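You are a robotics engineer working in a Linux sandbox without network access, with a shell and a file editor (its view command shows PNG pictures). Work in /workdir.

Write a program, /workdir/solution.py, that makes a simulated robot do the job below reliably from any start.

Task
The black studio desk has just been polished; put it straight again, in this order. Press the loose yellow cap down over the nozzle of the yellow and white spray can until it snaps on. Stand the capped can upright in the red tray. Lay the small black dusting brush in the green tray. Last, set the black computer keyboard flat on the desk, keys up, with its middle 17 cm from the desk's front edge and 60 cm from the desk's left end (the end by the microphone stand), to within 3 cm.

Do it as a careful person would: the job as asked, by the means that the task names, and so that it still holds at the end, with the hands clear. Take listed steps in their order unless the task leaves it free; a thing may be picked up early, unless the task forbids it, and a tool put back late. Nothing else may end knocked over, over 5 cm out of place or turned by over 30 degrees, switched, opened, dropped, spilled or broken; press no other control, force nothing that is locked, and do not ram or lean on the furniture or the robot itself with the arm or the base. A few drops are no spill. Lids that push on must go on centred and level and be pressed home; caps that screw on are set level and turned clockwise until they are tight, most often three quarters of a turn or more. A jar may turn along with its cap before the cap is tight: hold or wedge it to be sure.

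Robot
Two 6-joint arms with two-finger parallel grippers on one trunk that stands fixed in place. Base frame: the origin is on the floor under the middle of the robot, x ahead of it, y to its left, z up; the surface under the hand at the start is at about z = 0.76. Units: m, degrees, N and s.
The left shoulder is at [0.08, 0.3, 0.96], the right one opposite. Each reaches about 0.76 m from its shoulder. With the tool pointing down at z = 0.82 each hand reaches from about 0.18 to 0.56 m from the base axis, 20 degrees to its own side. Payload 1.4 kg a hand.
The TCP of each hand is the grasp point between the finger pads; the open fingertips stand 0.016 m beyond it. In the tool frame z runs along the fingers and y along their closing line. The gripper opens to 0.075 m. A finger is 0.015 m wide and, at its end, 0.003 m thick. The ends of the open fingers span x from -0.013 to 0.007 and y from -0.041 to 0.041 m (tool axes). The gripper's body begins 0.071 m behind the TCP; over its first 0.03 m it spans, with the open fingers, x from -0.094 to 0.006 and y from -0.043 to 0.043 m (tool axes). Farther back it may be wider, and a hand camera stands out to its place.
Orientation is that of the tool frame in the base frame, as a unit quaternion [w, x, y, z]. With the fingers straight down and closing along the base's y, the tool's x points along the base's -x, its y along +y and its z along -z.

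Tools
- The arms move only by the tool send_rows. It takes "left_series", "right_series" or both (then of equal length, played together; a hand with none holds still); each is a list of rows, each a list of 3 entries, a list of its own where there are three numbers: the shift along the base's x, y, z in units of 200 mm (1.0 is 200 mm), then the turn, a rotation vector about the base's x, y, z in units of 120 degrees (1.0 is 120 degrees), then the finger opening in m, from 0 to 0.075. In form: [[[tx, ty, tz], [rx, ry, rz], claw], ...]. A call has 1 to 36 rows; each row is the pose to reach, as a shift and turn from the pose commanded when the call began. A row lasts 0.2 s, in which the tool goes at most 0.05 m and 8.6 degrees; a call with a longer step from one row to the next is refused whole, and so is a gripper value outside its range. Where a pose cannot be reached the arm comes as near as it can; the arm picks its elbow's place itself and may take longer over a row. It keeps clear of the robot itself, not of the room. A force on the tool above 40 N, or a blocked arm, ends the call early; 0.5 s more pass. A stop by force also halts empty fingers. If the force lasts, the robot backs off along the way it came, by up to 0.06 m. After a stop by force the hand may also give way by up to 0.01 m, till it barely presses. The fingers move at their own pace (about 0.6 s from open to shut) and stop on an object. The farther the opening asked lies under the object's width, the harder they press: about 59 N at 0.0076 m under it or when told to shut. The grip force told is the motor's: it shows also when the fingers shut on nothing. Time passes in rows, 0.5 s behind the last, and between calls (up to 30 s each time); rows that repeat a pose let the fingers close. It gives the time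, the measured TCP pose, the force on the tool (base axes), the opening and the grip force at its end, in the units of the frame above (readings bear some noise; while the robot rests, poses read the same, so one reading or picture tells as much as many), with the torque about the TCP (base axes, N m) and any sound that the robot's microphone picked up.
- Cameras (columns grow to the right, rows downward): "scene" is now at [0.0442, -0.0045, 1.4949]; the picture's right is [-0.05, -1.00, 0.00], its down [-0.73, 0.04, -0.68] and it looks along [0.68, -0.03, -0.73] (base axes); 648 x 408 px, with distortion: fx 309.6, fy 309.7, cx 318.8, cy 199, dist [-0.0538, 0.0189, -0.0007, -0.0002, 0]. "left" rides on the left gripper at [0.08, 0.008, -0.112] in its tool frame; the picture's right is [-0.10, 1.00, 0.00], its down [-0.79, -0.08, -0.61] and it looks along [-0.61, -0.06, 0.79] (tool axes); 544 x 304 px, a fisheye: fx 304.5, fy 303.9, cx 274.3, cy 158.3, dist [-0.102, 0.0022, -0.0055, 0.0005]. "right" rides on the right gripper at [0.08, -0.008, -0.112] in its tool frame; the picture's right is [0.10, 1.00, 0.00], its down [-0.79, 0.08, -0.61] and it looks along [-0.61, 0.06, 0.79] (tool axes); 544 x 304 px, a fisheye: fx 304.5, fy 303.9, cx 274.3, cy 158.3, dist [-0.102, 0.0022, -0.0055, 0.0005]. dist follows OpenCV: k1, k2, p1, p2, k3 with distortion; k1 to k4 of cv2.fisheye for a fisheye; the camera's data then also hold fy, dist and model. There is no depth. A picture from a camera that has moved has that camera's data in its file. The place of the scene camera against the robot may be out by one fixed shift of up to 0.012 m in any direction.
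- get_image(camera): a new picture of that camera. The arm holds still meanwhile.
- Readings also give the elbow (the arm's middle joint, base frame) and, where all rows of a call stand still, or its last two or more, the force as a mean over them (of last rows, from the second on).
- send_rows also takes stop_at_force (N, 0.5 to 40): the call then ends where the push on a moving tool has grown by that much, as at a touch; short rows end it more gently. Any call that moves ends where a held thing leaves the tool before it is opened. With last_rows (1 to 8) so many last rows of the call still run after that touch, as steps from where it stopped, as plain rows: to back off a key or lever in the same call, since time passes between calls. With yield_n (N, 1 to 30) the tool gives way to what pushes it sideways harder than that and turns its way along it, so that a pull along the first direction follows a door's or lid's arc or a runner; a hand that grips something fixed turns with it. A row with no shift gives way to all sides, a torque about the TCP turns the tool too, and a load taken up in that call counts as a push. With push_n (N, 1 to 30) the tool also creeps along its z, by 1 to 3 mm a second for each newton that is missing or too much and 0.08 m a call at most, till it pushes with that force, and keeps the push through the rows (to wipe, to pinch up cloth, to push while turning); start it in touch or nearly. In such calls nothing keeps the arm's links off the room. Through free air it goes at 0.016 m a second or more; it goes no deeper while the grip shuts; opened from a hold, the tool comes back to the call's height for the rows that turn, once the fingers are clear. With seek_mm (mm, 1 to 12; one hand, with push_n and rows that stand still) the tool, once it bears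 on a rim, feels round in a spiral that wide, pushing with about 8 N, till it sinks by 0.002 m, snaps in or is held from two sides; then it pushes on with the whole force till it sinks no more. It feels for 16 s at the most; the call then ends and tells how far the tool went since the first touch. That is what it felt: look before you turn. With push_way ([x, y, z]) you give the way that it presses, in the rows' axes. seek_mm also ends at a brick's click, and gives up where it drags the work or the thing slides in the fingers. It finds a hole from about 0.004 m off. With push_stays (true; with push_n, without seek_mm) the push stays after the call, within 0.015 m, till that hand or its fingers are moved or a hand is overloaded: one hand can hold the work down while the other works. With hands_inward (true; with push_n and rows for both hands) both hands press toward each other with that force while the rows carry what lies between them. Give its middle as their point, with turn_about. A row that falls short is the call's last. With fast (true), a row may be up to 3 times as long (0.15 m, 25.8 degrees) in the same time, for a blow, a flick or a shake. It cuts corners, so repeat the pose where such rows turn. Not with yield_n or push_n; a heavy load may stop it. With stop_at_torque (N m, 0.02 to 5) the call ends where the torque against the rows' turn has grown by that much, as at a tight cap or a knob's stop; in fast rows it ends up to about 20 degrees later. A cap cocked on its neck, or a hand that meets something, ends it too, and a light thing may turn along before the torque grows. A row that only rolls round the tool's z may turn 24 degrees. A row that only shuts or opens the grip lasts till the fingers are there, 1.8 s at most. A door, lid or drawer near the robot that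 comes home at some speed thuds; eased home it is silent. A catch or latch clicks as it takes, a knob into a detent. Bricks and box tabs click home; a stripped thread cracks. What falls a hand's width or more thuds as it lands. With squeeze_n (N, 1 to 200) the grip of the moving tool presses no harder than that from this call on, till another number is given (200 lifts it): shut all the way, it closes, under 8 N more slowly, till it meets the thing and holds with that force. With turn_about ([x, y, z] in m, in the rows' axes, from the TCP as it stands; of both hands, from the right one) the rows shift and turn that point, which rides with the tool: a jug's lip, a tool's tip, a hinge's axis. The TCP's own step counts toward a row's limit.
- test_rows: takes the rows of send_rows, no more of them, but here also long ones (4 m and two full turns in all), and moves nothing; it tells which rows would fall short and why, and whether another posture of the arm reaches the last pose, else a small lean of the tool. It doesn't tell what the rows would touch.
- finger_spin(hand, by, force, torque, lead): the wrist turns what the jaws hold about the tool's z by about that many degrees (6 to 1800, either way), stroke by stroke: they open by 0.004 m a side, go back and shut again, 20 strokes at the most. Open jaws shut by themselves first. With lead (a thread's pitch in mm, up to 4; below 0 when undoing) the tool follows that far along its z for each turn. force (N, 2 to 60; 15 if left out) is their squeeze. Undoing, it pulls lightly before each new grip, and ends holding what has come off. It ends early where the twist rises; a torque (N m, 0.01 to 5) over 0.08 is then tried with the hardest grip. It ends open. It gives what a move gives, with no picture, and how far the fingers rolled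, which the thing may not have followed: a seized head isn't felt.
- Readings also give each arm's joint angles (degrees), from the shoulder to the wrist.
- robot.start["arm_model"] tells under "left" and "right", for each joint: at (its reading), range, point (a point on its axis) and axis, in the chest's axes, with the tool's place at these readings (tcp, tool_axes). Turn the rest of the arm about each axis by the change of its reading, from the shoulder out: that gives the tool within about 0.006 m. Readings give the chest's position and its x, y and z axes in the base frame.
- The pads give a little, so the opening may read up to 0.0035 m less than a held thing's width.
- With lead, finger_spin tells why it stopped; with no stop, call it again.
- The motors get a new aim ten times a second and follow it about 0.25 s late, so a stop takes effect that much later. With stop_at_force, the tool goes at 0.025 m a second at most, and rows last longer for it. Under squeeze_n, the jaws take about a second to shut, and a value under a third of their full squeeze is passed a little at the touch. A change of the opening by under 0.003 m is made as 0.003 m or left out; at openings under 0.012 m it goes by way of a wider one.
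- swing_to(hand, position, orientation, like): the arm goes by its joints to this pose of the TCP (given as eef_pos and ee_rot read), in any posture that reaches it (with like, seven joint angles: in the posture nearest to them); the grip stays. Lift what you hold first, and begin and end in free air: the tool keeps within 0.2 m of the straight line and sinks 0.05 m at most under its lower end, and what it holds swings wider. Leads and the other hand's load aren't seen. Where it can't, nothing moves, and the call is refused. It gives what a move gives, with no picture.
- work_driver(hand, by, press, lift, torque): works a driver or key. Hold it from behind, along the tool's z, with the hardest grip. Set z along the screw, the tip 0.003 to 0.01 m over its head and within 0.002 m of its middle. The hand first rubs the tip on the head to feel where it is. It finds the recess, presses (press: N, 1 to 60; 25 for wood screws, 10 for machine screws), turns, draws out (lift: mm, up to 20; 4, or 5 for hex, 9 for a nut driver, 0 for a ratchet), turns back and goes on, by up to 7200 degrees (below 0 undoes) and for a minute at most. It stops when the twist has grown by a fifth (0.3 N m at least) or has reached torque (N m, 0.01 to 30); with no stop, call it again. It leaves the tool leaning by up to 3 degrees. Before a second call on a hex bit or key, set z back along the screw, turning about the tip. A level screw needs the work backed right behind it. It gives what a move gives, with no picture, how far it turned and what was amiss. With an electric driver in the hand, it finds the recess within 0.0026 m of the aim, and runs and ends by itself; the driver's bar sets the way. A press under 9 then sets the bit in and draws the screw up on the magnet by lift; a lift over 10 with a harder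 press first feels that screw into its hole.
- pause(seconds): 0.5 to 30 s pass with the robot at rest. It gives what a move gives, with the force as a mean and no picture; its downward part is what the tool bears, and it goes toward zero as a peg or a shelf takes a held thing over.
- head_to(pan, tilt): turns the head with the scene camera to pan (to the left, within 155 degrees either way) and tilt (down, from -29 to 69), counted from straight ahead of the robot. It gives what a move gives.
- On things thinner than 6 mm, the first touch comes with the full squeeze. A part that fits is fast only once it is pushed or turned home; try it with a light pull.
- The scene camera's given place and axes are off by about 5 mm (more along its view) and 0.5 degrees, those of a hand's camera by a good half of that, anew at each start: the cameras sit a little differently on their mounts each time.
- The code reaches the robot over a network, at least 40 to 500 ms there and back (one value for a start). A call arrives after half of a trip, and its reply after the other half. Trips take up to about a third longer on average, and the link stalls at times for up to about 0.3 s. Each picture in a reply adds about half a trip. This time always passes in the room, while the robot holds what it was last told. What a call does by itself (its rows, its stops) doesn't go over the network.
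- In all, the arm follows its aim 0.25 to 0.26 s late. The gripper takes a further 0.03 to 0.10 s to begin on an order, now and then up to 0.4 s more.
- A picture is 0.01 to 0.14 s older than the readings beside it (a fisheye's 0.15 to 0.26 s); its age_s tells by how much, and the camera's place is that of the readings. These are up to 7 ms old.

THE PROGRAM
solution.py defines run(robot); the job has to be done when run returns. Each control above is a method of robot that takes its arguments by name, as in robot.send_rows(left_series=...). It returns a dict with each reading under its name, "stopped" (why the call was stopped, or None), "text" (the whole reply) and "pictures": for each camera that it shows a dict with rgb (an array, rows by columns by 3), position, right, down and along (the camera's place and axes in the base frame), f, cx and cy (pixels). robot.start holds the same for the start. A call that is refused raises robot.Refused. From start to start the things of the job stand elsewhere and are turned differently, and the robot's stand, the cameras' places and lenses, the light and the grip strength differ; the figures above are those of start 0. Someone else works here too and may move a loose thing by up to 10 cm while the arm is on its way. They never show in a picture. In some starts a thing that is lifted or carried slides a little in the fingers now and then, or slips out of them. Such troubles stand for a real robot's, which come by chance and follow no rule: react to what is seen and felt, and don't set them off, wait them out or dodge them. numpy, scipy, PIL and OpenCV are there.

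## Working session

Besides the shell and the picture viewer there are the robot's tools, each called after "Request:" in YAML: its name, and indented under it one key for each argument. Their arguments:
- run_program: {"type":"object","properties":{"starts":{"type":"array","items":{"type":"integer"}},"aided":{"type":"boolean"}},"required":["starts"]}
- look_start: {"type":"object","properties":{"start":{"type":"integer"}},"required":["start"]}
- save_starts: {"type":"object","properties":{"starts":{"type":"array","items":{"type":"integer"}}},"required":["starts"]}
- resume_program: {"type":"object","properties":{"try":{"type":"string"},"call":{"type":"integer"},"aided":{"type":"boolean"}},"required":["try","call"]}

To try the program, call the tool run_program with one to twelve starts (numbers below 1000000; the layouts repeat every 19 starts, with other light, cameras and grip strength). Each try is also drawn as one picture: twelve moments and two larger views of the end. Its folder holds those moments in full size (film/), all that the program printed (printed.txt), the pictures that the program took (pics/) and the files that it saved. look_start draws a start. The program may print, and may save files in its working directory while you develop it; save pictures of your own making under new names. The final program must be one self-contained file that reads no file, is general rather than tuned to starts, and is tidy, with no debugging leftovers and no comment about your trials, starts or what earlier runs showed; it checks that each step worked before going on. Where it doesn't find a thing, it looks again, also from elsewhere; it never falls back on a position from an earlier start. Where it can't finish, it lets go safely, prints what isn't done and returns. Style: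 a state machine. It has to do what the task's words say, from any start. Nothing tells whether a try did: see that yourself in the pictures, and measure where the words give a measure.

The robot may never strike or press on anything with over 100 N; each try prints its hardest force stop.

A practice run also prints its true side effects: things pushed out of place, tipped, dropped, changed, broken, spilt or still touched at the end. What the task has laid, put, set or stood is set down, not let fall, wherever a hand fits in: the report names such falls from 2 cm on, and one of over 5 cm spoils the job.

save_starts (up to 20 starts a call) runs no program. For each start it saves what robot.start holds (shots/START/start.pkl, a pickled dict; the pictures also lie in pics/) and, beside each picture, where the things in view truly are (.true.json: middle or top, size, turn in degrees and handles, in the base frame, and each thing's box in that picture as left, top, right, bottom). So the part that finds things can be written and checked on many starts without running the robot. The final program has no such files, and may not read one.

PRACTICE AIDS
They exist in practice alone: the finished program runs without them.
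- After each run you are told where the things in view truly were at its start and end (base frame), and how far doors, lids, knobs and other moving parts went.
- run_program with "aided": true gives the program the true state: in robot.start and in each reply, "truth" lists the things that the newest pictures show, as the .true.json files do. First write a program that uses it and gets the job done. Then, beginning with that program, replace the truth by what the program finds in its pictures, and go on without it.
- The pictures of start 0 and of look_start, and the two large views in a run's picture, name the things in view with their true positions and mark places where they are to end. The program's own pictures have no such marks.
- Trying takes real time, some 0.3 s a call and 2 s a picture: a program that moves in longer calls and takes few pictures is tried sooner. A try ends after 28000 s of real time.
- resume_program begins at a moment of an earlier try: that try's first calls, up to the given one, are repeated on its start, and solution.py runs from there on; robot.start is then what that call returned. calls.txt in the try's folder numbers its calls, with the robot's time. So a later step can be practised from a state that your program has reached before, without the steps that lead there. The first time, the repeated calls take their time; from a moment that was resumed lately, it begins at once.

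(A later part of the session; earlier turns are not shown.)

```bash
cd /workdir/dev && cat p8_job.py | sed -n 420,780p
```

```text
        self.close_on(name, width)
        return True

    def lift(self, height):
        self.right.move(self.right.aim.shifted(height * UP), 0.012)
        self.see()

    def hindrance(self, spot, margin=0.0):
        """By how far a can on this spot is too far out for pressing, or in the way to the cap."""
        arm, cap = self.right, self.room["cap"].pose.p
        aside = off_segment(spot, cap, cap - 0.2 * level(arm.bearing(cap)))
        radius = np.hypot(*(spot - arm.base)[:2])
        return max(radius + margin - self.press_radius, 0) + max(0.11 + margin / 2 - aside, 0)

    def fetch_can(self):
        """Takes the bare can by its body, to stand it where the cap can be pressed on."""
        if not self.take("can", self.round_grasps("can", 0.142, (40, 45, 50, 55, 60)), OPEN, 2 * Can.radius):
            return "survey"
        self.lift(0.025)
        return "put_down"

    def take_cap(self):
        room, on_can = self.room, self.cap_is_on()
        if on_can:
            place = room["can"].pose
            room.things.update(can=Thing(SHAPES["can"], place), cap=Thing(SHAPES["cap"], place.shifted(Can.seat * UP)))
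        elif self.hindrance(room["can"].pose.p) > 0 and self.visits["fetch_can"] < 4:
            return "fetch_can"
        if not self.take("cap", self.grasps_by_cap("cap"), OPEN, Cap.pinched):
            return "survey"
        if on_can:
            return "seat_cap"
        self.lift(0.04)
        return "bring_cap"

    def over_can(self, height, yaw):
        return self.carrying(self.room["can"].pose.p + height * UP, yaw)

    def bring_cap(self):
        """Brings the cap over the can and down over its nozzle."""
        arm, room, hover = self.right, self.room, Can.height + 0.014
        planned, options = room["can"].pose.p, []
        if np.hypot(*(planned - arm.base)[:2]) > self.press_radius + 0.03 and self.visits["fetch_can"] < 4:
            return "put_down"
        for off in range(-30, 31, 10):
            yaw = arm.bearing(planned) + off
            poses = [self.over_can(height, yaw) for height in (hover, Can.seat)]
            poses.insert(0, poses[0].shifted(-0.06 * level(yaw)))
            if self.has_room(arm, poses, 0, 0.008, "can"):
                options.append((abs(off), poses, yaw))
        *_, yaw = self.go_to_best(arm, options, "the can")
        self.see("can")
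        arm.settle(self.over_can(hover, yaw), 0.003)
        self.see("can")
        arm.settle(self.over_can(Can.seat + 0.016, yaw), 0.002, 0.008)
        return "seat_cap"

    def seat_cap(self):
        """Sets the cap, centred and level, on the can's shoulder."""
        arm, room = self.right, self.room
        yaw = (arm.pose @ self.hold.pose).yaw
        for _ in range(4):
            self.see("can")
            miss = room["cap"].pose.p - room["can"].pose.p - Can.seat * UP
            if self.link.heard_snap or (np.hypot(*miss[:2]) < 0.003 and miss[2] < 0.005 and room["cap"].pose.tilt < 4):
                return "press_cap"
            if np.hypot(*miss[:2]) > 0.012:
                raise Trouble("the can is not under the cap")
            if miss[2] < 0.01:
                arm.move(arm.pose.shifted(0.012 * UP), 0.006, force=(0, 0, 0))
                self.see("can")
            arm.settle(self.over_can(Can.seat + 0.01, yaw), 0.0012)
            arm.move(self.over_can(Can.seat, yaw), 0.005, force=-2 * UP, free=False)
        raise Trouble("the cap does not sit squarely on the can")

    def press_cap(self):
        """Presses straight down, harder step by step, till the cap is heard to snap."""
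        arm, room = self.right, self.room
        arm.grip(0.0, 3, squeeze_n=PRESSING_SQUEEZE)
        rest, drift = Pose(arm.pose.p, arm.aim.R), arm.drift
        with contextlib.suppress(Trouble):
            for force in range(4, MOST_PRESS + 1, 2):
                arm.move(rest, force=-force * UP, free=False)
                if self.link.heard_snap or np.hypot(*arm.missed[:2]) > 0.009 or arm.missed[2] > 0.014:
                    break
                arm.bear_on(-UP)
            pressed, leaning = arm.force, arm.drift - drift
            for share in (0.6, 0.3, 0.0):
                arm.drift = drift + share * leaning
                arm.move(rest.shifted(-0.002 * UP), force=share * pressed, free=False)
        arm.drift = drift
        if not self.link.heard_snap:
            self.press_radius = max(self.press_radius - 0.04, 0.37)
            arm.grip(0.0, 3, squeeze_n=SQUEEZE)
            arm.move(arm.pose.shifted(0.02 * UP), 0.006)
            self.see("can")
            arm.move(self.over_can(Can.height + 0.014, (arm.pose @ self.hold.pose).yaw), 0.01)
            return "bring_cap"
        self.see("can")
        place = Pose(room["can"].pose.p, about_z(room.things.pop("cap").pose.yaw))
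        room.things["can"] = Thing(SHAPES["capped can"], place)
        self.hold = Hold("can", arm.pose.inv() @ place, arm.width, place)
        return "lift_can"

    def take_can(self):
        return "lift_can" if self.take("can", self.grasps_by_cap("can"), OPEN, 2 * Cap.radius) else "survey"

    def lift_can(self):
        """Lifts the can by its cap, which proves the cap fast."""
        arm, place = self.right, self.hold.taken_from
        arm.settle(self.carrying(place.p + 0.014 * UP, place.yaw), 0.004, 0.004, force=CAN_WEIGHT * UP)
        self.see()
        if self.room["can"].pose.p[2] < DESK_Z + 0.005:
            self.link.heard_snap = False
            self.set_down(place.shifted(self.room["can"].pose.p - place.p))
            self.release()
            return "survey"
        arm.move(self.carrying(place.p + 0.045 * UP, place.yaw), 0.012)
        return "stand_can"

    def stand_can(self):
        bearing = self.right.bearing(self.room["red tray"].pose.p)
        return self.put_in("red tray", [bearing + off for off in (15, 25, 5, 35, -5, -15)], OPEN)

    def put_in(self, tray, yaws, opening):
        """Carries the held thing over a tray, centres it there by sight, and sets it down."""
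        arm, room, name = self.right, self.room, self.held
        planned, options = room[tray].pose, []
        for cost, yaw in enumerate(yaws):
            poses = [self.carrying(planned.p + height * UP, yaw) for height in (0.045, Tray.floor)]
            if self.has_room(arm, poses, 0, 0.004, tray):
                options.append((cost, poses, yaw - planned.yaw))
        *_, turned = self.go_to_best(arm, options, f"the {tray}")

        def place(height, along):
            yaw = planned.yaw + wrap(room[tray].pose.yaw - planned.yaw, 180) + turned
            return Pose(room[tray].pose.p + height * UP + along * level(yaw), about_z(yaw))

        for along in (0.0, -0.005, 0.005):
            for _ in range(4):
                self.see(tray)
                goal = place(Tray.height + 0.007, along)
                if np.linalg.norm((room[name].pose.p - goal.p) * [1, 1, 0.3]) < 0.0025 and room[name].pose.tilt < 3:
                    break
                arm.settle(self.carrying(goal.p, goal.yaw), 0.002)
            if self.set_down(place(Tray.floor, along)) < 0.005:
                self.release(opening)
                return "survey"
            arm.move(arm.pose.shifted(0.022 * UP), 0.008, force=(0, 0, 0))
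        self.hold.setbacks += 2
        raise Trouble(f"the {name} does not go down into the {tray} as it is held")

    def brush_grasps(self, opening):
        """Ways to take the brush from either end, at pitches that also reach the green tray."""
        arm, brush, tray = self.right, self.room["brush"].pose, self.room["green tray"].pose
        pitches = [pitch for pitch in (0, 10, 20, 30, 40)
                   if arm.slack(Pose(tray.p + 0.08 * UP, tool_axes(wrap(tray.yaw, 180), pitch))) >= 3]
        ends, rolls, options = (brush.yaw, brush.yaw + 180), (0, -12, 12, -20, 20), []
        for pitch, yaw, roll, along in itertools.product(pitches, ends, rolls, (0, -0.015, -0.03)):
            grasp = Pose(brush.p + BRUSH_GRIP * UP + along * level(yaw),
                         turn(np.radians(roll) * level(yaw)) @ tool_axes(yaw, pitch))
            poses = [grasp @ Pose([0.025, 0, -0.055]), grasp @ Pose([0, 0, -0.03]), grasp, grasp.shifted(0.05 * UP)]
            room = min(self.clearance(arm, pose, ("brush",), opening) for pose in poses)
            if room > 0.004 and min(arm.slack(pose) for pose in poses[::2]) > 4:
                options.append((0.4 * abs(pitch - 28) + abs(roll) - 400 * along + 1500 * max(0.022 - room, 0)
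                                + 0.05 * abs(wrap(yaw - arm.bearing(brush.p))), poses))
        return options

    def take_brush(self):
        room = self.room
        if isinstance(room["brush"].shape, Tufts):
            self.right.grip(OPEN, 1)
            self.go_to_best(self.right, [(cost, poses[:1]) for cost, poses in self.brush_grasps(0.03)], "the brush")
            room.tell_how_brush_lies(self.look()[-1])
        brush = room["brush"]
        opening = brush.shape.width + BRUSH_PLAY
        if not self.take("brush", self.brush_grasps(opening), opening, brush.shape.width):
            return "survey"
        if abs(wrap(self.hold.taken_from.yaw - brush.pose.yaw)) > 90:  # taken from its other end
            brush.shape = FALLEN_BRUSHES.get(-brush.shape.roll, brush.shape)
        self.lift(0.045)
        return "lay_brush"

    def lay_brush(self):
        return self.put_in("green tray", [wrap(self.room["green tray"].pose.yaw, 180)], self.hold.width + BRUSH_PLAY)

    def strokes(self, side, length):
        """Ways for the shut left fingertips to push the keyboard along `side` of its own frame.
        A push off its middle turns it, and is cut short before it would be too far askew."""
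        arm, keyboard = self.left, self.room["keyboard"]
        way, across = keyboard.pose.R @ side, keyboard.pose.R @ np.cross(UP, side)
        half, breadth = abs(keyboard.shape.high @ side), abs(keyboard.shape.high @ np.cross(UP, side))
        askew = np.radians(wrap(keyboard.pose.yaw - self.room["desk"].pose.yaw, 180))
        shares = (0.65, 0.8) if self.keyboard_is_heavy and breadth > half else (0, 0.15, 0.35, 0.65)
        postures, options = pushing_postures(way), []
        for offset in np.unique(np.outer((-breadth, breadth), shares)):
            rate, run, found = -offset / (0.04 + half ** 2 + offset ** 2), length, []
            if offset and abs(askew + rate * length) >= MOST_ASKEW:
                run = (np.sign(rate) * MOST_ASKEW - askew) / rate
            tips = keyboard.pose.p - (half + RUN_UP) * way + offset * across + TIP_HEIGHT * UP
            for cost, posture, slope in postures if run > 0.3 * length else ():
                start = posture.shifted(tips)
                poses = [start.shifted(0.06 * UP), start, start.shifted((RUN_UP + run + 0.02) * way)]
                if len(found) < 3 and self.has_room(arm, poses, 4, 0.008, "keyboard", 0.0):
                    cost += 2 * abs(np.degrees(askew + rate * run)) + 20 * (1 - run / length)
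                    found.append((cost, poses, Stroke(start, way, run, slope)))
            options += found
        return options

    def next_strokes(self):
        """Strokes along the keyboard's length while that is needed and possible, else across it."""
        off = self.keyboard_off() @ self.room["keyboard"].pose.R
        for axis in (1, 0):
            if abs(off[axis]) > 0.011:
                options = self.strokes(np.sign(off[axis]) * np.eye(3)[axis], abs(off[axis]))
                if options:
                    return options
        return []

    def reach_keyboard(self):
        """Brings the left fingertips over the start of a stroke; returns the stroke, or None if
        the keyboard is no longer where it was."""
        arm, room = self.left, self.room
        planned = room["keyboard"].pose
        *_, stroke = self.go_to_best(arm, self.next_strokes(), "the keyboard")
        arm.settle(stroke.start.shifted(0.045 * UP), 0.004)
        view = self.head.view(TOWARD_CORNER)
        there = search(view, SHAPES["keyboard"], view.free, planned.p, 0.008, [planned.yaw])
        if there.in_sight < 0.4 and there.likeness > 0.6:  # the arm hides it
            return stroke
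        room.find("keyboard", SHAPES["keyboard"], [view], planned, 0.12, 40.0)
        room.refine([view], ["keyboard"], loose=0.02)
        moved = room["keyboard"].pose.apply(planned.local(stroke.start.p)) - stroke.start.p
        return stroke if np.linalg.norm(moved) < 0.01 else None

    def feel_desk(self, touching):
        """Lowers the left fingertips lightly onto the desk; returns how far above this pose they meet it."""
        arm = self.left
        arm.settle(touching.shifted(0.012 * UP), 0.003, 0.012)
        for depth in (-0.003, 0.001, 0.005, 0.009):
            arm.move(touching.shifted(-depth * UP), 0.004, force=-3 * UP, free=False)
            if arm.read("ft_force")[2] > 10:
                break
        above, arm.aim = arm.pose.p[2] - touching.p[2], arm.pose
        arm.move(touching.shifted(0.012 * UP), force=(0, 0, 0))
        return above if abs(above) < 0.008 else 0.0

    def shift_keyboard(self):
        """One straight push, along the keyboard's length or across it. Where it begins in front
        of the desk, so that its height cannot be felt, the fingertips come in on a slant."""
        arm = self.left
        arm.grip(0.0, 3, squeeze_n=20)
        stroke = self.reach_keyboard()
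        if stroke is None:
            return "survey"
        if self.room["desk"].pose.local(stroke.start.apply([0, 0, 0.016]))[0] > 0.012:
            above, slant = self.feel_desk(stroke.start.shifted(-TIP_HEIGHT * UP)), 0.0
        else:
            above, slant = self.tip_trim, 0.006
        start = stroke.start.shifted(above * UP)
        arm.settle(start.shifted(slant * UP), 0.0022, 0.012)
        self.push(stroke._replace(start=start), slant)
        return "survey"

    def push(self, stroke, slant):
        arm, (start, way, length, slope) = self.left, stroke
        pushing, drift = unit(way - slope * UP), arm.drift
        force, touched, gone, gained = 0.0, None, 0.0, 0.0
        try:
            for _ in range(80):
                left = 1.0 if touched is None else length - (gone - touched)
                if left < 0.005:
                    return
                stride = 0.007 if touched is None else 0.01 if gained > 0.003 else 0.004
                ahead = gone + min(stride, 0.003 + 0.6 * left)
                lifted = slant * max(1 - ahead / RUN_UP, 0.0)
                arm.move(start.shifted(ahead * way + lifted * UP), 0.007, force=force * pushing, free=False)
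                gained = (arm.pose.p - start.p) @ way - gone
                gone += gained
                self.check_push(force, touched is None and gone > RUN_UP + 0.023)
                force = max(force + 0.7 * arm.bear_on(pushing, sticks=True), force + 1.0 if gained < 0.001 else 0.0)
                if touched is None and force > 2.2:
                    touched = gone
        finally:
            arm.drift, arm.force, arm.aim = drift, np.zeros(3), start.shifted(gone * way)
            arm.move(start.shifted(max(gone - 0.018, 0.0) * way + 0.004 * UP), 0.008)
            arm.move(arm.aim.shifted(0.05 * UP))

    def check_push(self, force, missed):
        """Ends a push that goes wrong, and sets the next one up otherwise."""
        arm = self.left
        if missed or arm.missed[2] < -0.007 or arm.read("ft_force")[2] > 18:
            self.tip_trim = max(self.tip_trim - 0.002, -0.002)
            raise Trouble("the fingertips ride over the keyboard's edge")
        if force > MOST_PUSH or arm.strain > MOST_STRAIN or arm.missed[2] > 0.006:
            self.tip_trim, self.keyboard_is_heavy = min(self.tip_trim + 0.002, 0.004), True
            raise Trouble("the keyboard does not give way")

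    def back_off(self):
        """Brings the right hand clear of what it was at, with what it still holds."""
        arm = self.right
        if self.held == "cap" and self.link.heard_snap:
            self.release()
        if self.holds():
            self.hold.setbacks += 1
            arm.move(arm.raised(arm.pose, min(arm.pose.p[2] + 0.04, 1.02)), 0.012, force=np.maximum(arm.force, 0))
            return "survey" if self.hold.setbacks < 3 else "put_down" if self.hold.setbacks < 6 else "give_up"
        if self.hold or arm.claw < 0.04:
            self.room.things.pop(self.held, None)
            self.hold = None
            self.release()
        return "survey"

    def free_spots(self):
        """Places on the desk for the held thing, as options. A bare can goes where it is best capped."""
        arm, room, options = self.right, self.room, []
        here = (arm.pose @ self.hold.pose).p
        for spot in room["desk"].pose.apply(lattice(np.arange(0.06, 0.25, 0.02), np.arange(-1.16, -0.8, 0.02), 0)):
            poses = [self.carrying(spot + height * UP, arm.bearing(spot)) for height in (0.035, 0.0)]
            clear = self.clearance(arm, poses[1], opening=OPEN, over_desk=False)
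            if clear > 0.012 and arm.slack(poses[1] @ Pose([0, 0, -0.05])) > 0:
                cost = np.hypot(*(spot - here)[:2]) + 5 * max(0.035 - clear, 0)
                if self.held == "can" and "cap" in room:
                    cost += 10 * self.hindrance(spot, 0.03) + 1.5 * max(0.34 - np.hypot(*(spot - arm.base)[:2]), 0)
                options.append((cost, poses, Pose(spot, about_z(arm.bearing(spot)))))
        return options

    def put_down(self):
        """Sets the held thing down on a free spot of the desk, by feel if it may have slid unseen."""
        arm, by_feel = self.right, self.hold.setbacks >= 3
        *_, place = self.go_to_best(arm, self.free_spots(), "a free spot")
        if not by_feel:
            self.see()
        arm.settle(self.carrying(place.p + 0.03 * UP, place.yaw), 0.004, 0.008)
        if self.set_down(place) > (0.028 if by_feel else 0.008):
            raise Trouble(f"the {self.held} does not come down on the desk")
        self.release()
        return "survey"

    def finish(self):
        self.park(self.right)
        return "end"

    def give_up(self):
        """Lets go of what is held, on a free spot or else right below, and clears the hands away."""
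        if self.holds():
            with contextlib.suppress(Trouble):
                self.put_down()
        if self.holds():
            below = self.right.pose @ self.hold.pose
            self.set_down(on_desk(*below.p[:2], below.yaw))
            self.release()
        self.park(self.right)
        self.park(self.left)
        return "end"


def run(robot):
    Job(robot).run()
```

```bash
cd /workdir/dev && cat p6_room.py p7_arm.py
```

```text
# ---------------------------------------------------------------- what is known of the room

EQUIPMENT = [Shape(block((0.39, 0.9), (-2.0, 0.3), (0, 0.8))),  # in the desk's frame: the shelf,
             Shape(block((0.22, 0.9), (-2.0, -1.35), (0, 0.21))),  # the instruments on the right,
             Shape(block((-0.1, 0.9), (0.03, 0.5), (-0.7, 0.8)))]  # the microphone stand
STAND = Shape(block((-0.3, 0.158), (-0.43, 0.43), (0, 0.857)))  # what the robot keeps free round its stand
LEVEL_SHIFTS = lattice(np.arange(-12, 13), np.arange(-12, 13), 0) * 0.001  # by which the brush is sought,
SLIDES = lattice(np.arange(-4, 5), np.arange(-4, 5), np.arange(-18, 5)) * 0.0015  # and a thing in the fingers


class Trouble(Exception):
    """A step did not go as it should."""


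class Room:
    """The desk and the job's things, by name, where the pictures last showed them."""

    def __init__(self):
        self.things, self.earlier = {}, {}

    def forget(self):
        self.earlier.update(self.things)
        self.things = {}

    def __getitem__(self, name):
        if name not in self.things:
            raise Trouble(f"the {name} is not to be seen")
        return self.things[name]

    def __contains__(self, name):
        return name in self.things

    @property
    def small(self):
        return [name for name in self.things if name not in ("desk", "keyboard")]

    def match(self, name, shape, views, middle, reach, turn_range=90.0):
        """Searches the pictures, less the other things, for an upright shape within reach and
        turn_range of the pose `middle`; returns what is most like it."""
        yaws, matches = middle.yaw + np.arange(-turn_range, turn_range, shape.yaw_step), []
        beside_trays = shape.is_black and middle.p[2] < DESK_Z + Tray.floor / 2
        others = [thing for other, thing in self.things.items() if other != name]
        for view in views:
            mask = view.free.copy()
            for other in others:
                for part in other.shape.parts if beside_trays or not isinstance(other.shape, Tray) else ():
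                    view.paint_hull(mask, other.pose.apply(part), 0, 1)
            matches.append(search(view, shape, mask, middle.p, reach, yaws))
        best = max(matches, key=lambda match: match.merit)
        return Thing(shape, best.pose, best.merit)

    def keep(self, name, *matches):
        """Takes the best of the matches for the thing, or forgets it if none is good enough."""
        self.things.pop(name, None)
        best = max(matches, key=lambda thing: thing.merit)
        if best.merit >= best.shape.sure:
            self.things[name] = best
        return name in self

    def find(self, name, *how):
        return self.keep(name, self.match(name, *how))

    def find_tray(self, name, shape, views, *area):
        """Partly hidden, a tray may fit two ways round: then it counts as turned as it was before."""
        best = self.match(name, shape, views, *area)
        if name in self.earlier:
            as_before = self.match(name, shape, views, self.earlier[name].pose, 0.012, 10.0)
            best = as_before if as_before.merit > max(best.merit - 0.05, shape.sure) else best
        self.keep(name, best)

    def tell_how_brush_lies(self, view):
        """From a near view of a fallen brush's tufts, finds where its stock is."""
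        tufts, options = self.things.pop("brush"), []
        others, view.spread = list(self.things.values()), FIXED
        for shape in FALLEN_BRUSHES.values():
            thing = Thing(shape, tufts.pose @ Pose([0, -shape.tufts[:, 1].mean(), 0]))
            _, thing.pose = best_shift(view, shape, thing.pose, sight_mask(view, thing, others), LEVEL_SHIFTS)
            thing.prior, thing.spread = thing.pose, spread(0.003, 0.0, 0.0, 4.0)
            fit([view], [thing], others)
            options.append(thing)
        self.things["brush"] = max(options, key=lambda thing: thing.in_sight(view) * (thing.support(view) - 0.5))

    def line_up(self, view):
        """Brings a hand's picture of unknown error roughly onto the coloured things."""
        coloured = [Thing(thing.shape, thing.pose) for thing in self.things.values() if not thing.shape.is_black]
        fit([view], coloured, reaches=(0.045, 0.032, 0.022, 0.015, 0.01, 0.006))

    def follow_slide(self, name, view):
        """Where a held thing's edges show plainly that it has slid or swung in the fingers, follows it."""
        thing = self[name]
        mask = sight_mask(view, thing, self.things.values())
        stayed, _ = best_shift(view, thing.shape, thing.pose, mask, SLIDES[np.abs(SLIDES).max(1) < 0.004])
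        options = [(stayed + 8, thing.pose)]
        for pitch in (-14, -7, 0, 7, 14):
            swung = view.pose @ Pose(R=turn([0, np.radians(pitch), 0])) @ view.pose.inv() @ thing.pose
            merit, pose = best_shift(view, thing.shape, swung, mask, SLIDES)
            options.append((merit - 0.4 * abs(pitch), pose))
        _, thing.pose = max(options, key=lambda option: option[0])

    def refine(self, views, names, held=None, loose=0.0015):
        """Fits the cameras and the named things to the pictures. What is held rides with the last view."""
        for name in names:
            thing = self[name]
            thing.seen, thing.carrier = {}, views[-1] if name == held else None
            if thing.carrier:
                thing.prior, thing.spread = thing.carrier.pose.inv() @ thing.pose, thing.shape.play
            else:
                yaw = 0.0 if thing.shape.is_round else min(4.0, np.degrees(0.7 * loose / thing.shape.reach))
                thing.prior, thing.spread = thing.pose, spread(loose, 0.0, 0.0, yaw)
            if isinstance(thing.shape, Brush) and np.linalg.norm(views[-1].lens.p - thing.pose.p) < Brush.near:
                mask = sight_mask(views[-1], thing, self.things.values())
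                _, thing.pose = best_shift(views[-1], thing.shape, thing.pose, mask, LEVEL_SHIFTS)
        fit(views, [self[name] for name in names], [thing for name, thing in self.things.items() if name not in names])

    def shows(self, name, views):
        """Whether the pictures of the last fit show the thing where it is thought to be."""
        thing = self[name]
        return any(thing.in_sight(view) > 0.25 and thing.support(view) > thing.shape.enough for view in views)

    def lacks(self, name, views):
        """Whether they show its place plainly, and empty."""
        thing = self[name]
        return not self.shows(name, views) and any(thing.in_sight(view) > 0.8 and thing.support(view) < 0.4
                                                   for view in views)

    def clearance(self, points, ignore=()):
        """How far the points keep from the job's things, the desk's equipment and the robot's stand."""
        nearest = STAND.distance(points).min()
        for name, thing in self.things.items():
            for shape in () if name in ignore else EQUIPMENT if name == "desk" else [thing.shape]:
                nearest = min(nearest, shape.distance(thing.pose.local(points)).min())
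        return float(nearest)


# ---------------------------------------------------------------- the robot

STIFFNESS = np.array([80.0, 80.0, 80.0, 10.0, 10.0, 10.0])  # of the joints, N m per radian
FRICTION = np.array([0.1, 0.48, 0.33, 0.2, 0.14, 0.15])  # degrees by which the joints trail, as a first guess
MOST_DRIFT = np.array([1.5, 3.0, 3.0, 3.0, 2.0, 2.0])  # degrees that may be made up for in free air
OPEN = 0.075


class Link:
    """The robot's controls and its newest readings."""

    def __init__(self, robot):
        self.robot = robot
        self.readings = robot.start
        self.heard_snap = False

    def call(self, control, **arguments):
        try:
            reply = getattr(self.robot, control)(**arguments)
        except self.robot.Refused as refusal:
            raise Trouble(f"{control} was refused: {refusal}") from refusal
        if "left_eef_pos" in reply:
            self.readings = reply
        self.heard_snap |= any(row.startswith("heard") and "snap" in row for row in reply["text"].splitlines())
        return reply

    def picture(self, camera):
        return self.call("get_image", camera=camera)["pictures"][camera]


class Arm:
    """One arm. Poses are true ones: `error` leads from the tool as read to the tool as seen.
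    The joints are soft, so commands lead the wanted angles by `drift`, by the friction in each
    joint's `way`, and by what it takes to exert `force`."""

    def __init__(self, link, side):
        start = link.readings
        self.link, self.side = link, side
        self.kinematics = Kinematics(start["arm_model"][side], np.array(start["chest position"]))
        self.base = self.kinematics.points[0] * [1, 1, 0]
        self.mount = self.reading.inv() @ lens_pose(start["pictures"][side])
        self.error, self.usual_error = Pose(), None
        self.command = self.aim = self.reading
        self.claw = OPEN
        self.drift, self.way, self.force = np.zeros(6), np.zeros(6), np.zeros(3)
        self.friction = FRICTION.copy()

    def read(self, name):
        return self.link.readings[f"{self.side}_{name}"]

    @property
    def reading(self):
        w, x, y, z = self.read("ee_rot")
        return Pose(self.read("eef_pos"), Rotation.from_quat([x, y, z, w]).as_matrix())

    @property
    def pose(self):
        return self.reading @ self.error

    @property
    def joints(self):
        return np.array(self.read("joint angles"))[self.kinematics.keep]

    @property
    def width(self):
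        return self.read("grip_width")

    def solve(self, pose, near=None):
        return self.kinematics.inverse(pose @ self.error.inv(), near)

    def slack(self, pose):
        """Degrees that the tightest joint has left at the pose, before its end, a stretched
        elbow or the hand's camera meeting the upper arm; negative if out of reach."""
        q = self.solve(pose)
        if q is None:
            return -1.0
        low, high = self.kinematics.range.T
        gap = off_segment(pose.apply(HAND_CAMERA), *self.kinematics.forward(q)[1][1:3]) - 0.055
        return float(min((q - low).min(), (high - q).min(), (q[2] - 12) / 2, 168 - q[2], np.degrees(gap / 0.15)))

    def raised(self, pose, z, drawn_in=0.0):
        """The pose at no less than this height, drawn toward the arm's base till it is in reach."""
        pose, inward = pose.shifted(max(z - pose.p[2], 0.0) * UP), -level(self.bearing(pose.p))
        spare = max(np.hypot(*(pose.p - self.base)[:2]) - 0.26, 0.0)
        for shift in np.arange(min(drawn_in, spare), spare, 0.015):
            if self.slack(pose.shifted(shift * inward)) > 2:
                return pose.shifted(shift * inward)
        return pose.shifted(spare * inward)

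    def polar(self, bearing, radius, z, pitch=0.0):
        return Pose(self.base + radius * level(bearing) + z * UP, tool_axes(bearing, pitch))

    def bearing(self, point):
        return heading(point - self.base)

    def wrist(self, pose):
        """The wrist's frame with the tool at this pose. It hinges in the arm's upright plane."""
        centre = pose.apply(WRIST_CENTRE)
        hinge = level(self.bearing(centre) + 90)
        x = unit(np.cross(hinge, pose.R[:, 2]))
        return Pose(centre, np.c_[x, hinge, np.cross(x, hinge)])

    def sweep(self, start, goal, step=7.0):
        """Poses on the way between two poses that is straight in the joints; None if there is none."""
        a, b = self.solve(start), self.solve(goal)
        if a is None or b is None:
            return None
        count = int(np.abs(b - a).max() / step) + 1
        return [self.kinematics.forward(q)[0] @ self.error for q in np.linspace(a, b, count + 1)[1:-1]] + [goal]

    def give(self, jacobian, force):
        """The angles by which the joints give while the tool exerts this force."""
        return np.degrees(jacobian[:3].T @ force / STIFFNESS)

    def commands(self, poses, force):
        """What to command so that the tool passes the poses while its force changes to `force`."""
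        q, commands = self.joints, []
        for pose, exerted in zip(poses, np.linspace(self.force, force, len(poses) + 1)[1:]):
            wanted = self.solve(pose, q)
            if wanted is None:
                raise Trouble(f"the {self.side} arm cannot reach")
            self.way = np.where(np.abs(wanted - q) > 0.07, np.sign(wanted - q), self.way)
            q = wanted
            tool, _, jacobian = self.kinematics.forward(q)
            lead = self.drift + self.way * self.friction + self.give(jacobian, exerted)
            commands.append((pose @ self.error.inv()).nudged(self.kinematics.forward(q + lead)[0].minus(tool)))
        return commands

    def rows(self, commands):
        rows, spin = [], np.zeros(3)
        for command in commands:
            shift, nearest = np.split(command.minus(self.command), 2)
            other_way = nearest - 2 * np.pi * unit(nearest)
            spin = other_way if np.linalg.norm(other_way - spin) < np.linalg.norm(nearest - spin) else nearest
            rows.append([(shift / 0.2).tolist(), (np.degrees(spin) / 120).tolist(), self.claw])
        return {self.side + "_series": rows}

    def can_follow(self, poses):
        """Asks the robot, which knows its own body, whether the poses are in reach."""
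        poses = poses[::-(len(poses) // 36 + 1)][::-1]
        try:
            reply = self.link.call("test_rows", **self.rows([pose @ self.error.inv() for pose in poses]))
        except Trouble:
            return False
        return "fall short" not in reply["text"]

    def send(self, commands, **options):
        """Plays commands, in steps that a row can take."""
        steps = []
        for command in commands:
            steps += line(steps[-1] if steps else self.command, command, 0.048, 8.3)
        for first in range(0, len(steps), 36):
            batch = steps[first:first + 36]
            reply = self.link.call("send_rows", **self.rows(batch), **options)
            self.command = batch[-1]
            if reply["stopped"] or "out of reach" in reply["text"]:
                self.link.call("pause", seconds=1.0)
                self.command = self.reading
            elif "leant on" not in reply["text"]:
                continue
            self.aim, self.drift, self.force = self.pose, np.zeros(6), np.zeros(3)
            raise Trouble(f"the {self.side} arm was hindered: {reply['stopped'] or 'by its reach or by a touch'}")

    def follow(self, poses, force=None, free=True):
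        """Moves through the poses. In free air, what is missed at the end is made up for from then on."""
        force = self.force if force is None else np.array(force, float)
        way, joints = self.way, self.joints
        commands = self.commands(poses, force)
        self.aim, self.force = poses[-1], force
        self.send(commands + commands[-1:])
        if free:
            short = self.in_joints(self.missed)
            turned_back = (way * self.way < 0) & (np.abs(self.joints - joints).max() < 5)
            friction = np.clip(self.friction + 0.4 * short * self.way * turned_back, 0.5 * FRICTION, 1.7 * FRICTION)
            drift = self.drift + 0.9 * short - (friction - self.friction) * self.way
            self.drift, self.friction = np.clip(drift, -MOST_DRIFT, MOST_DRIFT), friction

    @property
    def missed(self):
        return self.aim.minus(self.pose)

    @property
    def strain(self):
        """Degrees by which the wrist is bent away from its command."""
        return float(np.degrees(np.linalg.norm(self.command.minus(self.reading)[3:])))

    def in_joints(self, delta):
        jacobian = self.kinematics.forward(self.joints)[2]
        return np.degrees(np.linalg.solve(jacobian.T @ jacobian + 1e-5 * np.eye(6), jacobian.T @ delta))

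    def move(self, goal, step=0.025, **how):
        self.follow(line(self.aim, goal, step), **how)

    def settle(self, goal, within=0.0015, step=0.02, force=None):
        """Moves to the goal in free air, and on until the readings show it there."""
        drifts = []
        for _ in range(5):
            drifts.append(self.drift)
            self.move(goal, step, force=force)
            if np.linalg.norm(self.missed * [1, 1, 0.6, 0.1, 0.1, 0.1]) < within:
                return
        if np.linalg.norm(self.missed[:3]) > 0.006:
            self.aim, self.drift = self.pose, drifts[0]
            raise Trouble(f"the {self.side} hand is held up")
        if np.abs(self.drift - drifts[1]).max() > 1.0:  # what no lead makes up for is a touch, not drift
            self.drift = drifts[1]

    def bear_on(self, way, sticks=False):
        """In touch with something: returns the force along `way` that would undo the present lag,
        and makes up for the part of the miss that this force does not explain. Where the touch
        sticks, a small miss to the side is let be, as making up for it would only press sideways."""
        jacobian = self.kinematics.forward(self.joints)[2]
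        per_newton = jacobian @ np.radians(self.give(jacobian, way))
        lacking = (self.missed[:3] @ way) / (per_newton[:3] @ way)
        unexplained = self.missed - lacking * per_newton
        if sticks:
            aside = self.missed[:3] - (self.missed[:3] @ way) * way
            unexplained[:3] = aside - np.clip(aside, -0.0015, 0.0015)
        self.drift = self.drift + 0.6 * self.in_joints(unexplained)
        return lacking

    def grip(self, opening, rows=5, **options):
        self.claw = opening
        self.send([self.command] * rows, **options)

    def view(self):
        """A picture of the hand's camera, placed by what is known of the hand's error."""
        view = View(self.link.picture(self.side), self.mount)
        view.pose = view.told @ self.error
        view.prior = view.told @ (self.usual_error or Pose())
        view.spread = spread(0.004, 0.003, 1.2, 1.2) if self.usual_error else spread(0.005, 0.005, 4.0, 4.0)
        for solid in finger_solids(self.width) + [PALM]:
            view.paint_hull(view.free, view.pose.apply(solid), 0, 6)
        return view

    def learn(self, view):
        error = view.told.inv() @ view.pose
        self.aim, self.error = self.aim @ self.error.inv() @ error, error
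        usual = self.usual_error or error
        self.usual_error = usual.nudged(0.25 * error.minus(usual))

    def solids(self):
        return ([self.pose.apply(solid) for solid in hand_solids(self.width)]
                + [self.wrist(self.pose).apply(solid) for solid in WRIST]
                + link_solids(self.kinematics.forward(self.joints)[1]))


class Head:
    """The scene camera. For each direction, `errors` lead from its pose as told to its pose as fitted."""

    def __init__(self, link, arms):
        self.link, self.arms = link, arms
        self.errors, self.direction = {}, None

    def view(self, direction):
        if direction != self.direction:
            self.link.call("head_to", pan=direction[0], tilt=direction[1])
            self.direction = direction
        view = View(self.link.picture("scene"))
        view.pose = view.prior = view.told @ self.errors.get(direction, Pose())
        view.spread = spread(0.002, 0.002, 0.15, 0.15) if direction in self.errors else spread(0.012, 0.008, 0.7, 0.6)
        for arm in self.arms:
            for solid in arm.solids():
                view.paint_hull(view.free, solid, 0, 3)
        return view

    def learn(self, view):
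        self.errors[self.direction] = view.told.inv() @ view.pose


def line(start, goal, step=0.025, turn_step=6.0):
    """Poses on the straight way from the start, which is left out, to the goal."""
    delta = goal.minus(start)
    count = int(max(np.linalg.norm(delta[:3]) / step, np.degrees(np.linalg.norm(delta[3:])) / turn_step)) + 1
    return [start.nudged(delta * k / count) for k in range(1, count + 1)]
```

```bash
cd /workdir/dev && cat p2_vision.py p4_find.py
```

```text
# ---------------------------------------------------------------- pictures

class Movable:
    """Something whose pose a fit may change: near `prior`, within `spread` (m and radians).
    If it has a `carrier`, both are given in the carrier's frame."""
    carrier = None

    def __init__(self, pose, spread):
        self.pose = self.prior = pose
        self.spread = np.array(spread, float)

    def prior_equations(self, slots):
        """How far it is from its prior, and how that changes as the movers in `slots` move."""
        rows = np.zeros((6, 6 * len(slots)))
        if self.carrier is None:
            rows[:, slots[self]] = np.eye(6)
            return rows, self.pose.minus(self.prior)
        carrier, lever = self.carrier.pose, np.eye(6)
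        lever[:3, 3:] = np.cross(np.eye(3), self.pose.p - carrier.p).T
        rows[:, slots[self]] = np.kron(np.eye(2), carrier.R.T)
        rows[:, slots[self.carrier]] = -rows[:, slots[self]] @ lever
        return rows, (carrier.inv() @ self.pose).minus(self.prior)


def spread(xy, z, tilt, yaw):
    return np.r_[xy, xy, z, np.radians([tilt, tilt, yaw])]


FIXED = np.zeros(6)


def lens_pose(picture):
    axes = np.array([picture["right"], picture["down"], picture["along"]], float).T
    return Pose(picture["position"], Rotation.from_matrix(axes).as_matrix())


class View(Movable):
    """A picture. Its pose is that of the camera's carrier, on which the lens sits at `mount`;
    `told` is where the robot reads that carrier, and `free` is where the picture is of use."""

    def __init__(self, picture, mount=Pose()):
        self.mount = mount
        self.told = lens_pose(picture) @ mount.inv()
        super().__init__(self.told, FIXED)
        self.K = np.array([[picture["f"], 0, picture["cx"]],
                           [0, picture.get("fy", picture["f"]), picture["cy"]], [0, 0, 1.0]])
        self.dist = np.array(picture["dist"], float)
        self.fisheye = picture["model"] == "fisheye"
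        self.rgb = np.asarray(picture["rgb"])[..., :3].astype(np.float32)
        self.free = np.zeros(self.rgb.shape[:2], np.float32)
        self.free[2:-2, 2:-2] = 1
        if self.fisheye:
            v, u = np.indices(self.free.shape)
            self.free[np.hypot(u - picture["cx"], v - picture["cy"]) > 0.88 * picture["f"]] = 0
        self.layers = {}

    @property
    def lens(self):
        return self.pose @ self.mount

    def project(self, points):
        c, d = self.lens.local(points), self.dist
        if self.fisheye:
            r = np.hypot(c[..., 0], c[..., 1]) + 1e-12
            t = np.minimum(np.arctan2(r, c[..., 2]), 1.35)
            t2 = t * t
            k = t * (1 + t2 * (d[0] + t2 * (d[1] + t2 * (d[2] + t2 * d[3])))) / r
            x, y = c[..., 0] * k, c[..., 1] * k
        else:
            depth = np.maximum(c[..., 2], np.hypot(c[..., 0], c[..., 1]) / 1.9 + 1e-9)
            a, b = c[..., 0] / depth, c[..., 1] / depth
            r2 = a * a + b * b
            k = 1 + r2 * (d[0] + r2 * (d[1] + r2 * d[4]))
            x = a * k + 2 * d[2] * a * b + d[3] * (r2 + 2 * a * a)
            y = b * k + d[2] * (r2 + 2 * b * b) + 2 * d[3] * a * b
        return np.stack([self.K[0, 0] * x + self.K[0, 2], self.K[1, 1] * y + self.K[1, 2]], -1)

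    def layer(self, name):
        """A one-channel picture in which things of one colour are bright."""
        if name not in self.layers:
            self.layers[name] = np.ascontiguousarray(LAYERS[name](*np.moveaxis(self.rgb, -1, 0)), np.float32)
        return self.layers[name]

    def paint_hull(self, mask, points, value, margin):
        """Fills the outline of a convex solid, widened by margin pixels."""
        ring = hull_points(points, self.lens.p)
        if ring is None:
            return
        ring = np.concatenate(np.linspace(ring, np.roll(ring, -1, 0), 6, axis=1))
        outline = [np.round(self.project(ring)).astype(np.int32)]
        cv2.fillPoly(mask, outline, value)
        if margin:
            cv2.polylines(mask, outline, True, value, 2 * margin)


def ratio(a, b):
    return 255 * a / (b + 25)


def shade(r, g, b):
    """Brightness on a scale on which equal contrasts are equal steps."""
    return 60 * np.log(0.3 * r + 0.59 * g + 0.11 * b + 8)


def colourful(r, g, b):
    most = np.maximum(np.maximum(r, g), b)
    return ratio(most - np.minimum(np.minimum(r, g), b), most)


def busy(r, g, b):
    picture = shade(r, g, b)
    return cv2.GaussianBlur(np.abs(picture - cv2.GaussianBlur(picture, (0, 0), 1.5)), (0, 0), 2)


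def rough(r, g, b):
    picture = cv2.GaussianBlur(shade(r, g, b), (0, 0), 0.8)
    return np.hypot(*np.gradient(picture))


def yellow(r, g, b):
    return np.maximum(np.minimum(r, 1.25 * g) * 0.3 + np.minimum(g, r) * 0.7 - b, 0)


def gaps_closed(picture, size):
    return cv2.morphologyEx(cv2.GaussianBlur(picture, (0, 0), 0.8), cv2.MORPH_CLOSE, np.ones(size))


LAYERS = {
    "shade": shade,
    "any": lambda r, g, b: cv2.GaussianBlur(35 * np.log(np.dstack([r, g, b]) + 8), (0, 0), 1.0),
    "colourful": colourful,
    "busy": busy,
    "rough": rough,
    "plain": lambda r, g, b: shade(r, g, b) - 1.5 * np.maximum(colourful(r, g, b) - 60, 0),
    "white": lambda r, g, b: np.minimum(np.minimum(r, g), b),
    "pale": lambda r, g, b: np.minimum(r, g),
    "yellow": yellow,
    "warm": lambda r, g, b: gaps_closed(60 * np.log((r + 8) / (b + 8)), (1, 9)),
    "sandy": lambda r, g, b: gaps_closed(yellow(r, g, b), (5, 5)),
    "yellowish": lambda r, g, b: ratio(np.maximum(np.minimum(r, g) - b, 0), np.maximum(r, g)),
    "red": lambda r, g, b: ratio(np.maximum(r - np.maximum(g, b), 0), r + 25),
    "green": lambda r, g, b: ratio(np.maximum(g - 0.75 * r - 0.25 * b, 0), g + 25),
}


def sample(image, pixels):
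    """Bilinear values of an image at an array of pixel positions; 0 outside it."""
    flat = np.ascontiguousarray(pixels, np.float32).reshape(-1, 2)
    count = len(flat)
    flat = np.concatenate([flat, np.zeros((-count % 1024, 2), np.float32)]).reshape(-1, 1024, 2)
    values = cv2.remap(image, flat, None, cv2.INTER_LINEAR) if count else np.zeros((0, 1024) + image.shape[2:])
    return values.reshape((-1,) + image.shape[2:])[:count].reshape(pixels.shape[:-1] + image.shape[2:])


def hull_points(points, eye):
    """The points of a convex solid that form its outline as seen from eye, in order."""
    ahead = unit(points.mean(0) - eye)
    c = (points - eye) @ turn_onto(UP, ahead)
    if c[:, 2].min() < 1e-3:
        return None
    return points[cv2.convexHull((1000 * c[:, :2] / c[:, 2:]).astype(np.float32), returnPoints=False)[:, 0]]


# ---------------------------------------------------------------- edges and fitting

class Edge:
    """Points along an edge of a thing. In the named layer it is brighter, by `contrast` or more,
    on the side away from `outward`. It is not sought farther off than `reach`."""

    def __init__(self, points, tangents, outward, layer, contrast, weight=1.0, reach=0.06):
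        self.points = points
        self.tangents = np.broadcast_to(tangents, points.shape)
        self.outward = np.broadcast_to(outward, points.shape)
        self.layer, self.contrast, self.weight, self.reach = layer, contrast, weight, reach

    def only(self, keep):
        return Edge(self.points[keep], self.tangents[keep], self.outward[keep],
                    self.layer, self.contrast, self.weight, self.reach)

    def in_picture(self, view, pose):
        """The points in the base frame, their pixels and the outward normals there."""
        world = pose.apply(self.points)
        pixels = view.project(world)
        along = unit(view.project(world + 1e-4 * self.tangents @ pose.R.T) - pixels)
        normal = along[:, ::-1] * [1, -1]
        out = view.project(world + 1e-4 * self.outward @ pose.R.T) - pixels
        return world, pixels, normal * np.where((normal * out).sum(1) < 0, -1, 1)[:, None]


def line_edge(a, b, outward, *style, step=0.004, **more):
    a, b = np.array(a, float), np.array(b, float)
    count = max(2, int(np.linalg.norm(b - a) / step))
    return Edge(a + ((np.arange(count) + 0.5) / count)[:, None] * (b - a), unit(b - a), outward, *style, **more)


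def arc_edge(radius, z, eye, outward, *style, half=62, **more):
    """The part of a ring round the z axis that faces the eye."""
    angle = np.radians(heading(eye) + np.linspace(-half, half, 17))
    c, s = np.cos(angle), np.sin(angle)
    return Edge(np.c_[radius * c, radius * s, np.full_like(c, z)], np.c_[-s, c, 0 * c], outward, *style, **more)


def outline_edge(solid, eye, *style, count=80, **more):
    ring = hull_points(solid, eye)
    if ring is None:
        return Edge(np.zeros((0, 3)), UP, UP, *style, **more)
    ring = np.vstack([ring, ring[:1]])
    length = np.r_[0, np.cumsum(np.linalg.norm(np.diff(unit(ring - eye), axis=0), axis=1))]
    at = (np.arange(count) + 0.5) / count * length[-1]
    i = np.searchsorted(length, at) - 1
    part = (at - length[i]) / (length[i + 1] - length[i])
    points = ring[i] + part[:, None] * (ring[i + 1] - ring[i])
    return Edge(points, unit(ring[i + 1] - ring[i]), unit(points - solid.mean(0)), *style, **more)


def unhidden(edge, box, eye):
    """The part of an edge that a box does not hide from the eye."""
    rays = edge.points[:, None] + np.linspace(0.002, 0.05, 17)[:, None] * unit(eye - edge.points)[:, None]
    return edge.only(~((rays > box.min(0)) & (rays < box.max(0))).all(2).any(1))


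class Thing(Movable):
    """A shape at a pose, found with some `merit`. After a fit, `seen` holds for each view the
    shares of its edges that were in sight and that lay on edges of the picture."""

    def __init__(self, shape, pose, merit=1.0):
        super().__init__(pose, FIXED)
        self.shape, self.merit = shape, merit
        self.seen = {}

    def support(self, view):
        return self.seen.get(view, (0.0, 0.0))[1]

    def in_sight(self, view):
        return self.seen.get(view, (0.0, 0.0))[0]


def sight_mask(view, thing, things):
    """Where in the picture neither the robot, nor a nearer thing, nor one of its colour hides this thing."""
    mask, eye = view.free.copy(), view.lens.p
    for other in things:
        if other is not thing and thing.pose.p[2] < other.pose.p[2] + 0.1:
            above = other.pose.p[2] > thing.pose.p[2] + 0.01 or other.shape.height > 3 * thing.shape.height
            margin = other.shape.reach + thing.shape.reach if above else 0.0
            alike = thing.shape.is_round and other.shape.is_round and abs(thing.pose.p[2] - other.pose.p[2]) < 0.1
            for part in other.shape.parts:
                part = other.pose.apply(part)
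                nearer = np.hypot(*(part.mean(0) - eye)[:2]) < np.hypot(*(thing.pose.p - eye)[:2]) + min(margin, 0.1)
                if nearer or alike:
                    view.paint_hull(mask, part, 0, 2)
    return mask


def falls(inside, outside):
    """By how much a layer falls from inside to outside; in a layer of colours, by how much it differs."""
    return inside - outside if inside.ndim == 2 else np.linalg.norm(inside - outside, axis=2)


def best_shift(view, shape, pose, mask, shifts):
    """The shift of a pose at which the shape's edges lie best on the picture's, the shorter
    the better. Returns about how many of their points do so, and the shifted pose."""
    merit = -400 * np.linalg.norm(shifts, axis=1)
    for edge in shape.edges(pose.local(view.lens.p)):
        world, _, normal = edge.in_picture(view, pose)
        pixels = view.project(world + shifts[:, None])
        fall = falls(*(sample(view.layer(edge.layer), pixels + side * normal) for side in (-2, 2)))
        fits = np.where(sample(mask, pixels) > 0.99, np.clip(fall / (5 * edge.contrast), 0, 1), 0.4)
        merit += edge.weight * fits.sum(1)
    return merit.max(), pose.shifted(shifts[merit.argmax()])


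def match_edge(view, pose, edge, mask, reach):
    """Seeks each point's edge within reach pixels along its normal."""
    world, pixels, normal = edge.in_picture(view, pose)
    steps = np.arange(-reach - 1.5, reach + 1.75, 0.5)
    line = pixels[:, None] + steps[None, :, None] * normal[:, None]
    values, clear = sample(view.layer(edge.layer), line), sample(mask, line) > 0.99
    fall, clear = falls(values[:, :-4], values[:, 4:]), clear[:, :-4] & clear[:, 4:]
    peak = (fall[:, 1:-1] >= fall[:, :-2]) & (fall[:, 1:-1] > fall[:, 2:]) & clear[:, 1:-1]
    places = steps[3:-3]
    merit = peak * np.sqrt(np.maximum(fall[:, 1:-1], 0)) * np.exp(-0.5 * (places / (1.2 * reach)) ** 2)
    best, rows = merit.argmax(1), np.arange(len(world))
    before, top, after = fall[rows, best], fall[rows, best + 1], fall[rows, best + 2]
    offset = places[best] + 0.25 * (before - after) / np.minimum(before - 2 * top + after, -1e-6)
    visible = clear[:, clear.shape[1] // 2]
    found = visible & (merit[rows, best] > 0) & (top > edge.contrast)
    strength = np.clip(top / (2.5 * edge.contrast), 0, 1) * found
    return world, pixels, normal, np.where(found, offset, 0.0), strength, visible


def edge_equations(view, thing, things, reach):
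    """How a thing's edges miss the picture's, and how that changes as the thing or the view moves.
    Edges are sought within reach m."""
    mask, found, total, in_sight, on_edge = sight_mask(view, thing, things), [], 1e-9, 0, 0
    scale = view.K[0, 0] / np.linalg.norm(thing.pose.apply(thing.shape.high * UP) - view.lens.p)
    for edge in thing.shape.edges(thing.pose.local(view.lens.p)):
        if not len(edge.points):
            continue
        span = int(np.clip(round(min(reach, edge.reach) * scale), 2, 45))
        world, pixels, normal, offset, strength, visible = match_edge(view, thing.pose, edge, mask, span)
        total, in_sight = total + len(world), in_sight + visible.sum()
        on_edge += ((strength > 0) & (np.abs(offset) < max(1.25, 0.001 * scale))).sum()
        slope = ((view.project(world[:, None] + 1e-4 * np.eye(3)) - pixels[:, None]) * normal[:, None]).sum(2) / 1e-4
        found.append(np.c_[slope, np.cross(world - thing.pose.p, slope), -slope, np.cross(slope, world - view.pose.p),
                           offset, strength * edge.weight, np.full(len(world), span)])
    thing.seen[view] = (in_sight / total, on_edge / max(in_sight, 1))
    return np.concatenate(found or [np.zeros((0, 15))])


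def fit(views, things, scenery=(), reaches=(0.016, 0.011, 0.007, 0.004, 0.002, 0.001, 0.001)):
    """Moves the free poses of views and things until the things' edges lie on the pictures'.
    The scenery only hides them."""
    movers = list(views) + list(things)
    slot = {m: slice(6 * i, 6 * i + 6) for i, m in enumerate(movers)}
    spreads = np.concatenate([m.spread for m in movers])
    free = spreads > 0
    for reach in reaches:
        table = [np.zeros((0, len(spreads) + 3))]
        for view, thing in itertools.product(views, things):
            equations = edge_equations(view, thing, [*things, *scenery], reach)
            rows = np.zeros((len(equations), len(spreads) + 3))
            rows[:, slot[thing]], rows[:, slot[view]], rows[:, -3:] = np.split(equations, [6, 12], axis=1)
            table.append(rows)
        table = np.concatenate(table)
        rows, (offsets, weights, pixels) = table[:, :-3][:, free], table[:, -3:].T
        ties, away = (np.concatenate(parts)[free] for parts in zip(*(m.prior_equations(slot) for m in movers)))
        ties, away, step = ties[:, free] / spreads[free, None], away / spreads[free], np.zeros(free.sum())
        for width in (1.0, 0.5, 0.3, 0.25, 0.25):
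            w = weights / (0.7 + 0.25 * pixels) ** 2 / (1 + ((offsets - rows @ step) / (width * pixels)) ** 2) ** 1.5
            step = np.linalg.solve(rows.T @ (rows * w[:, None]) + ties.T @ ties, rows.T @ (w * offsets) - ties.T @ away)
        delta = np.zeros(len(spreads))
        delta[free] = step
        for m in movers:
            m.pose = m.pose.nudged(delta[slot[m]])


# ---------------------------------------------------------------- searching a picture

class Match:
    """How like a shape the picture is at a pose (0 to 1), and what share of it is in sight."""

    def __init__(self, pose, likeness, in_sight):
        self.pose, self.likeness, self.in_sight = pose, float(likeness), float(in_sight)
        self.merit = self.likeness * min(1.0, 0.6 + self.in_sight)


def search(view, shape, mask, middle, reach, yaws):
    """The best match among upright poses within reach (along x and y) of the middle."""
    reach = np.broadcast_to(reach, 2)
    tiles = np.ceil(reach / max(0.09, np.ptp(shape.solid[:, 1]))).astype(int)
    x, y = [(np.arange(n) * 2 + 1 - n) * r / n for n, r in zip(tiles, reach)]
    return max((search_tile(view, shape, mask, middle + offset, reach / tiles, yaws) for offset in lattice(x, y, 0)),
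               key=lambda match: match.merit)


def search_tile(view, shape, mask, middle, reach, yaws):
    step, eye = shape.step, view.lens.p - middle
    nx, ny = np.ceil(reach / step).astype(int)
    rim = int((shape.reach + 0.03) / step)
    ground = np.stack(np.meshgrid(np.arange(-nx - rim, nx + rim + 1), np.arange(-ny - rim, ny + rim + 1), [0],
                                  indexing="ij"), -1)[:, :, 0] * step + middle
    plans = {}

    def read(layer, point):
        """The layer, and whether it is in sight, where this point lies at each of the poses."""
        key = (layer, round(point[2], 4))
        if key not in plans:
            pixels = view.project(ground + point[2] * UP)
            plans[key] = sample(view.layer(layer), pixels), (sample(mask, pixels) > 0.99).astype(np.float32)
        i, j = np.round(point[:2] / step).astype(int) + rim
        return [plan[i:i + 2 * nx + 1, j:j + 2 * ny + 1] for plan in plans[key]]

    best = (-1.0, None)
    for yaw in [heading(eye)] if shape.is_round else yaws:
        axes, likeness, in_sight = about_z(yaw), 1.0, 0.0
        marks = shape.marks_from(eye @ axes)
        for mark in marks:
            total = seen = 0.0
            for k, point in enumerate(mark.points @ axes.T):
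                value, clear = read(mark.layer, point)
                if mark.against is not None:
                    other, also = read(mark.layer, axes @ mark.against[k])
                    value, clear = value - other, clear * also
                total = total + clear * np.clip((value - mark.none) / (mark.full - mark.none), 0, 1)
                seen = seen + clear
            doubt = 0.25 * (len(mark.points) - seen)
            likeness = likeness * (0.03 + 0.97 * (total + 0.7 * doubt) / (seen + doubt))
            in_sight = in_sight + seen / len(mark.points) / len(marks)
        likeness = likeness ** (1 / len(marks))
        merit = cv2.GaussianBlur(likeness * np.minimum(1, 0.6 + in_sight), (0, 0), 0.6)
        i, j = np.unravel_index(merit.argmax(), merit.shape)
        if merit[i, j] > best[0]:
            best = (merit[i, j], Match(Pose(ground[i + rim, j + rim], axes), likeness[i, j], in_sight[i, j]))
    return best[1]
```

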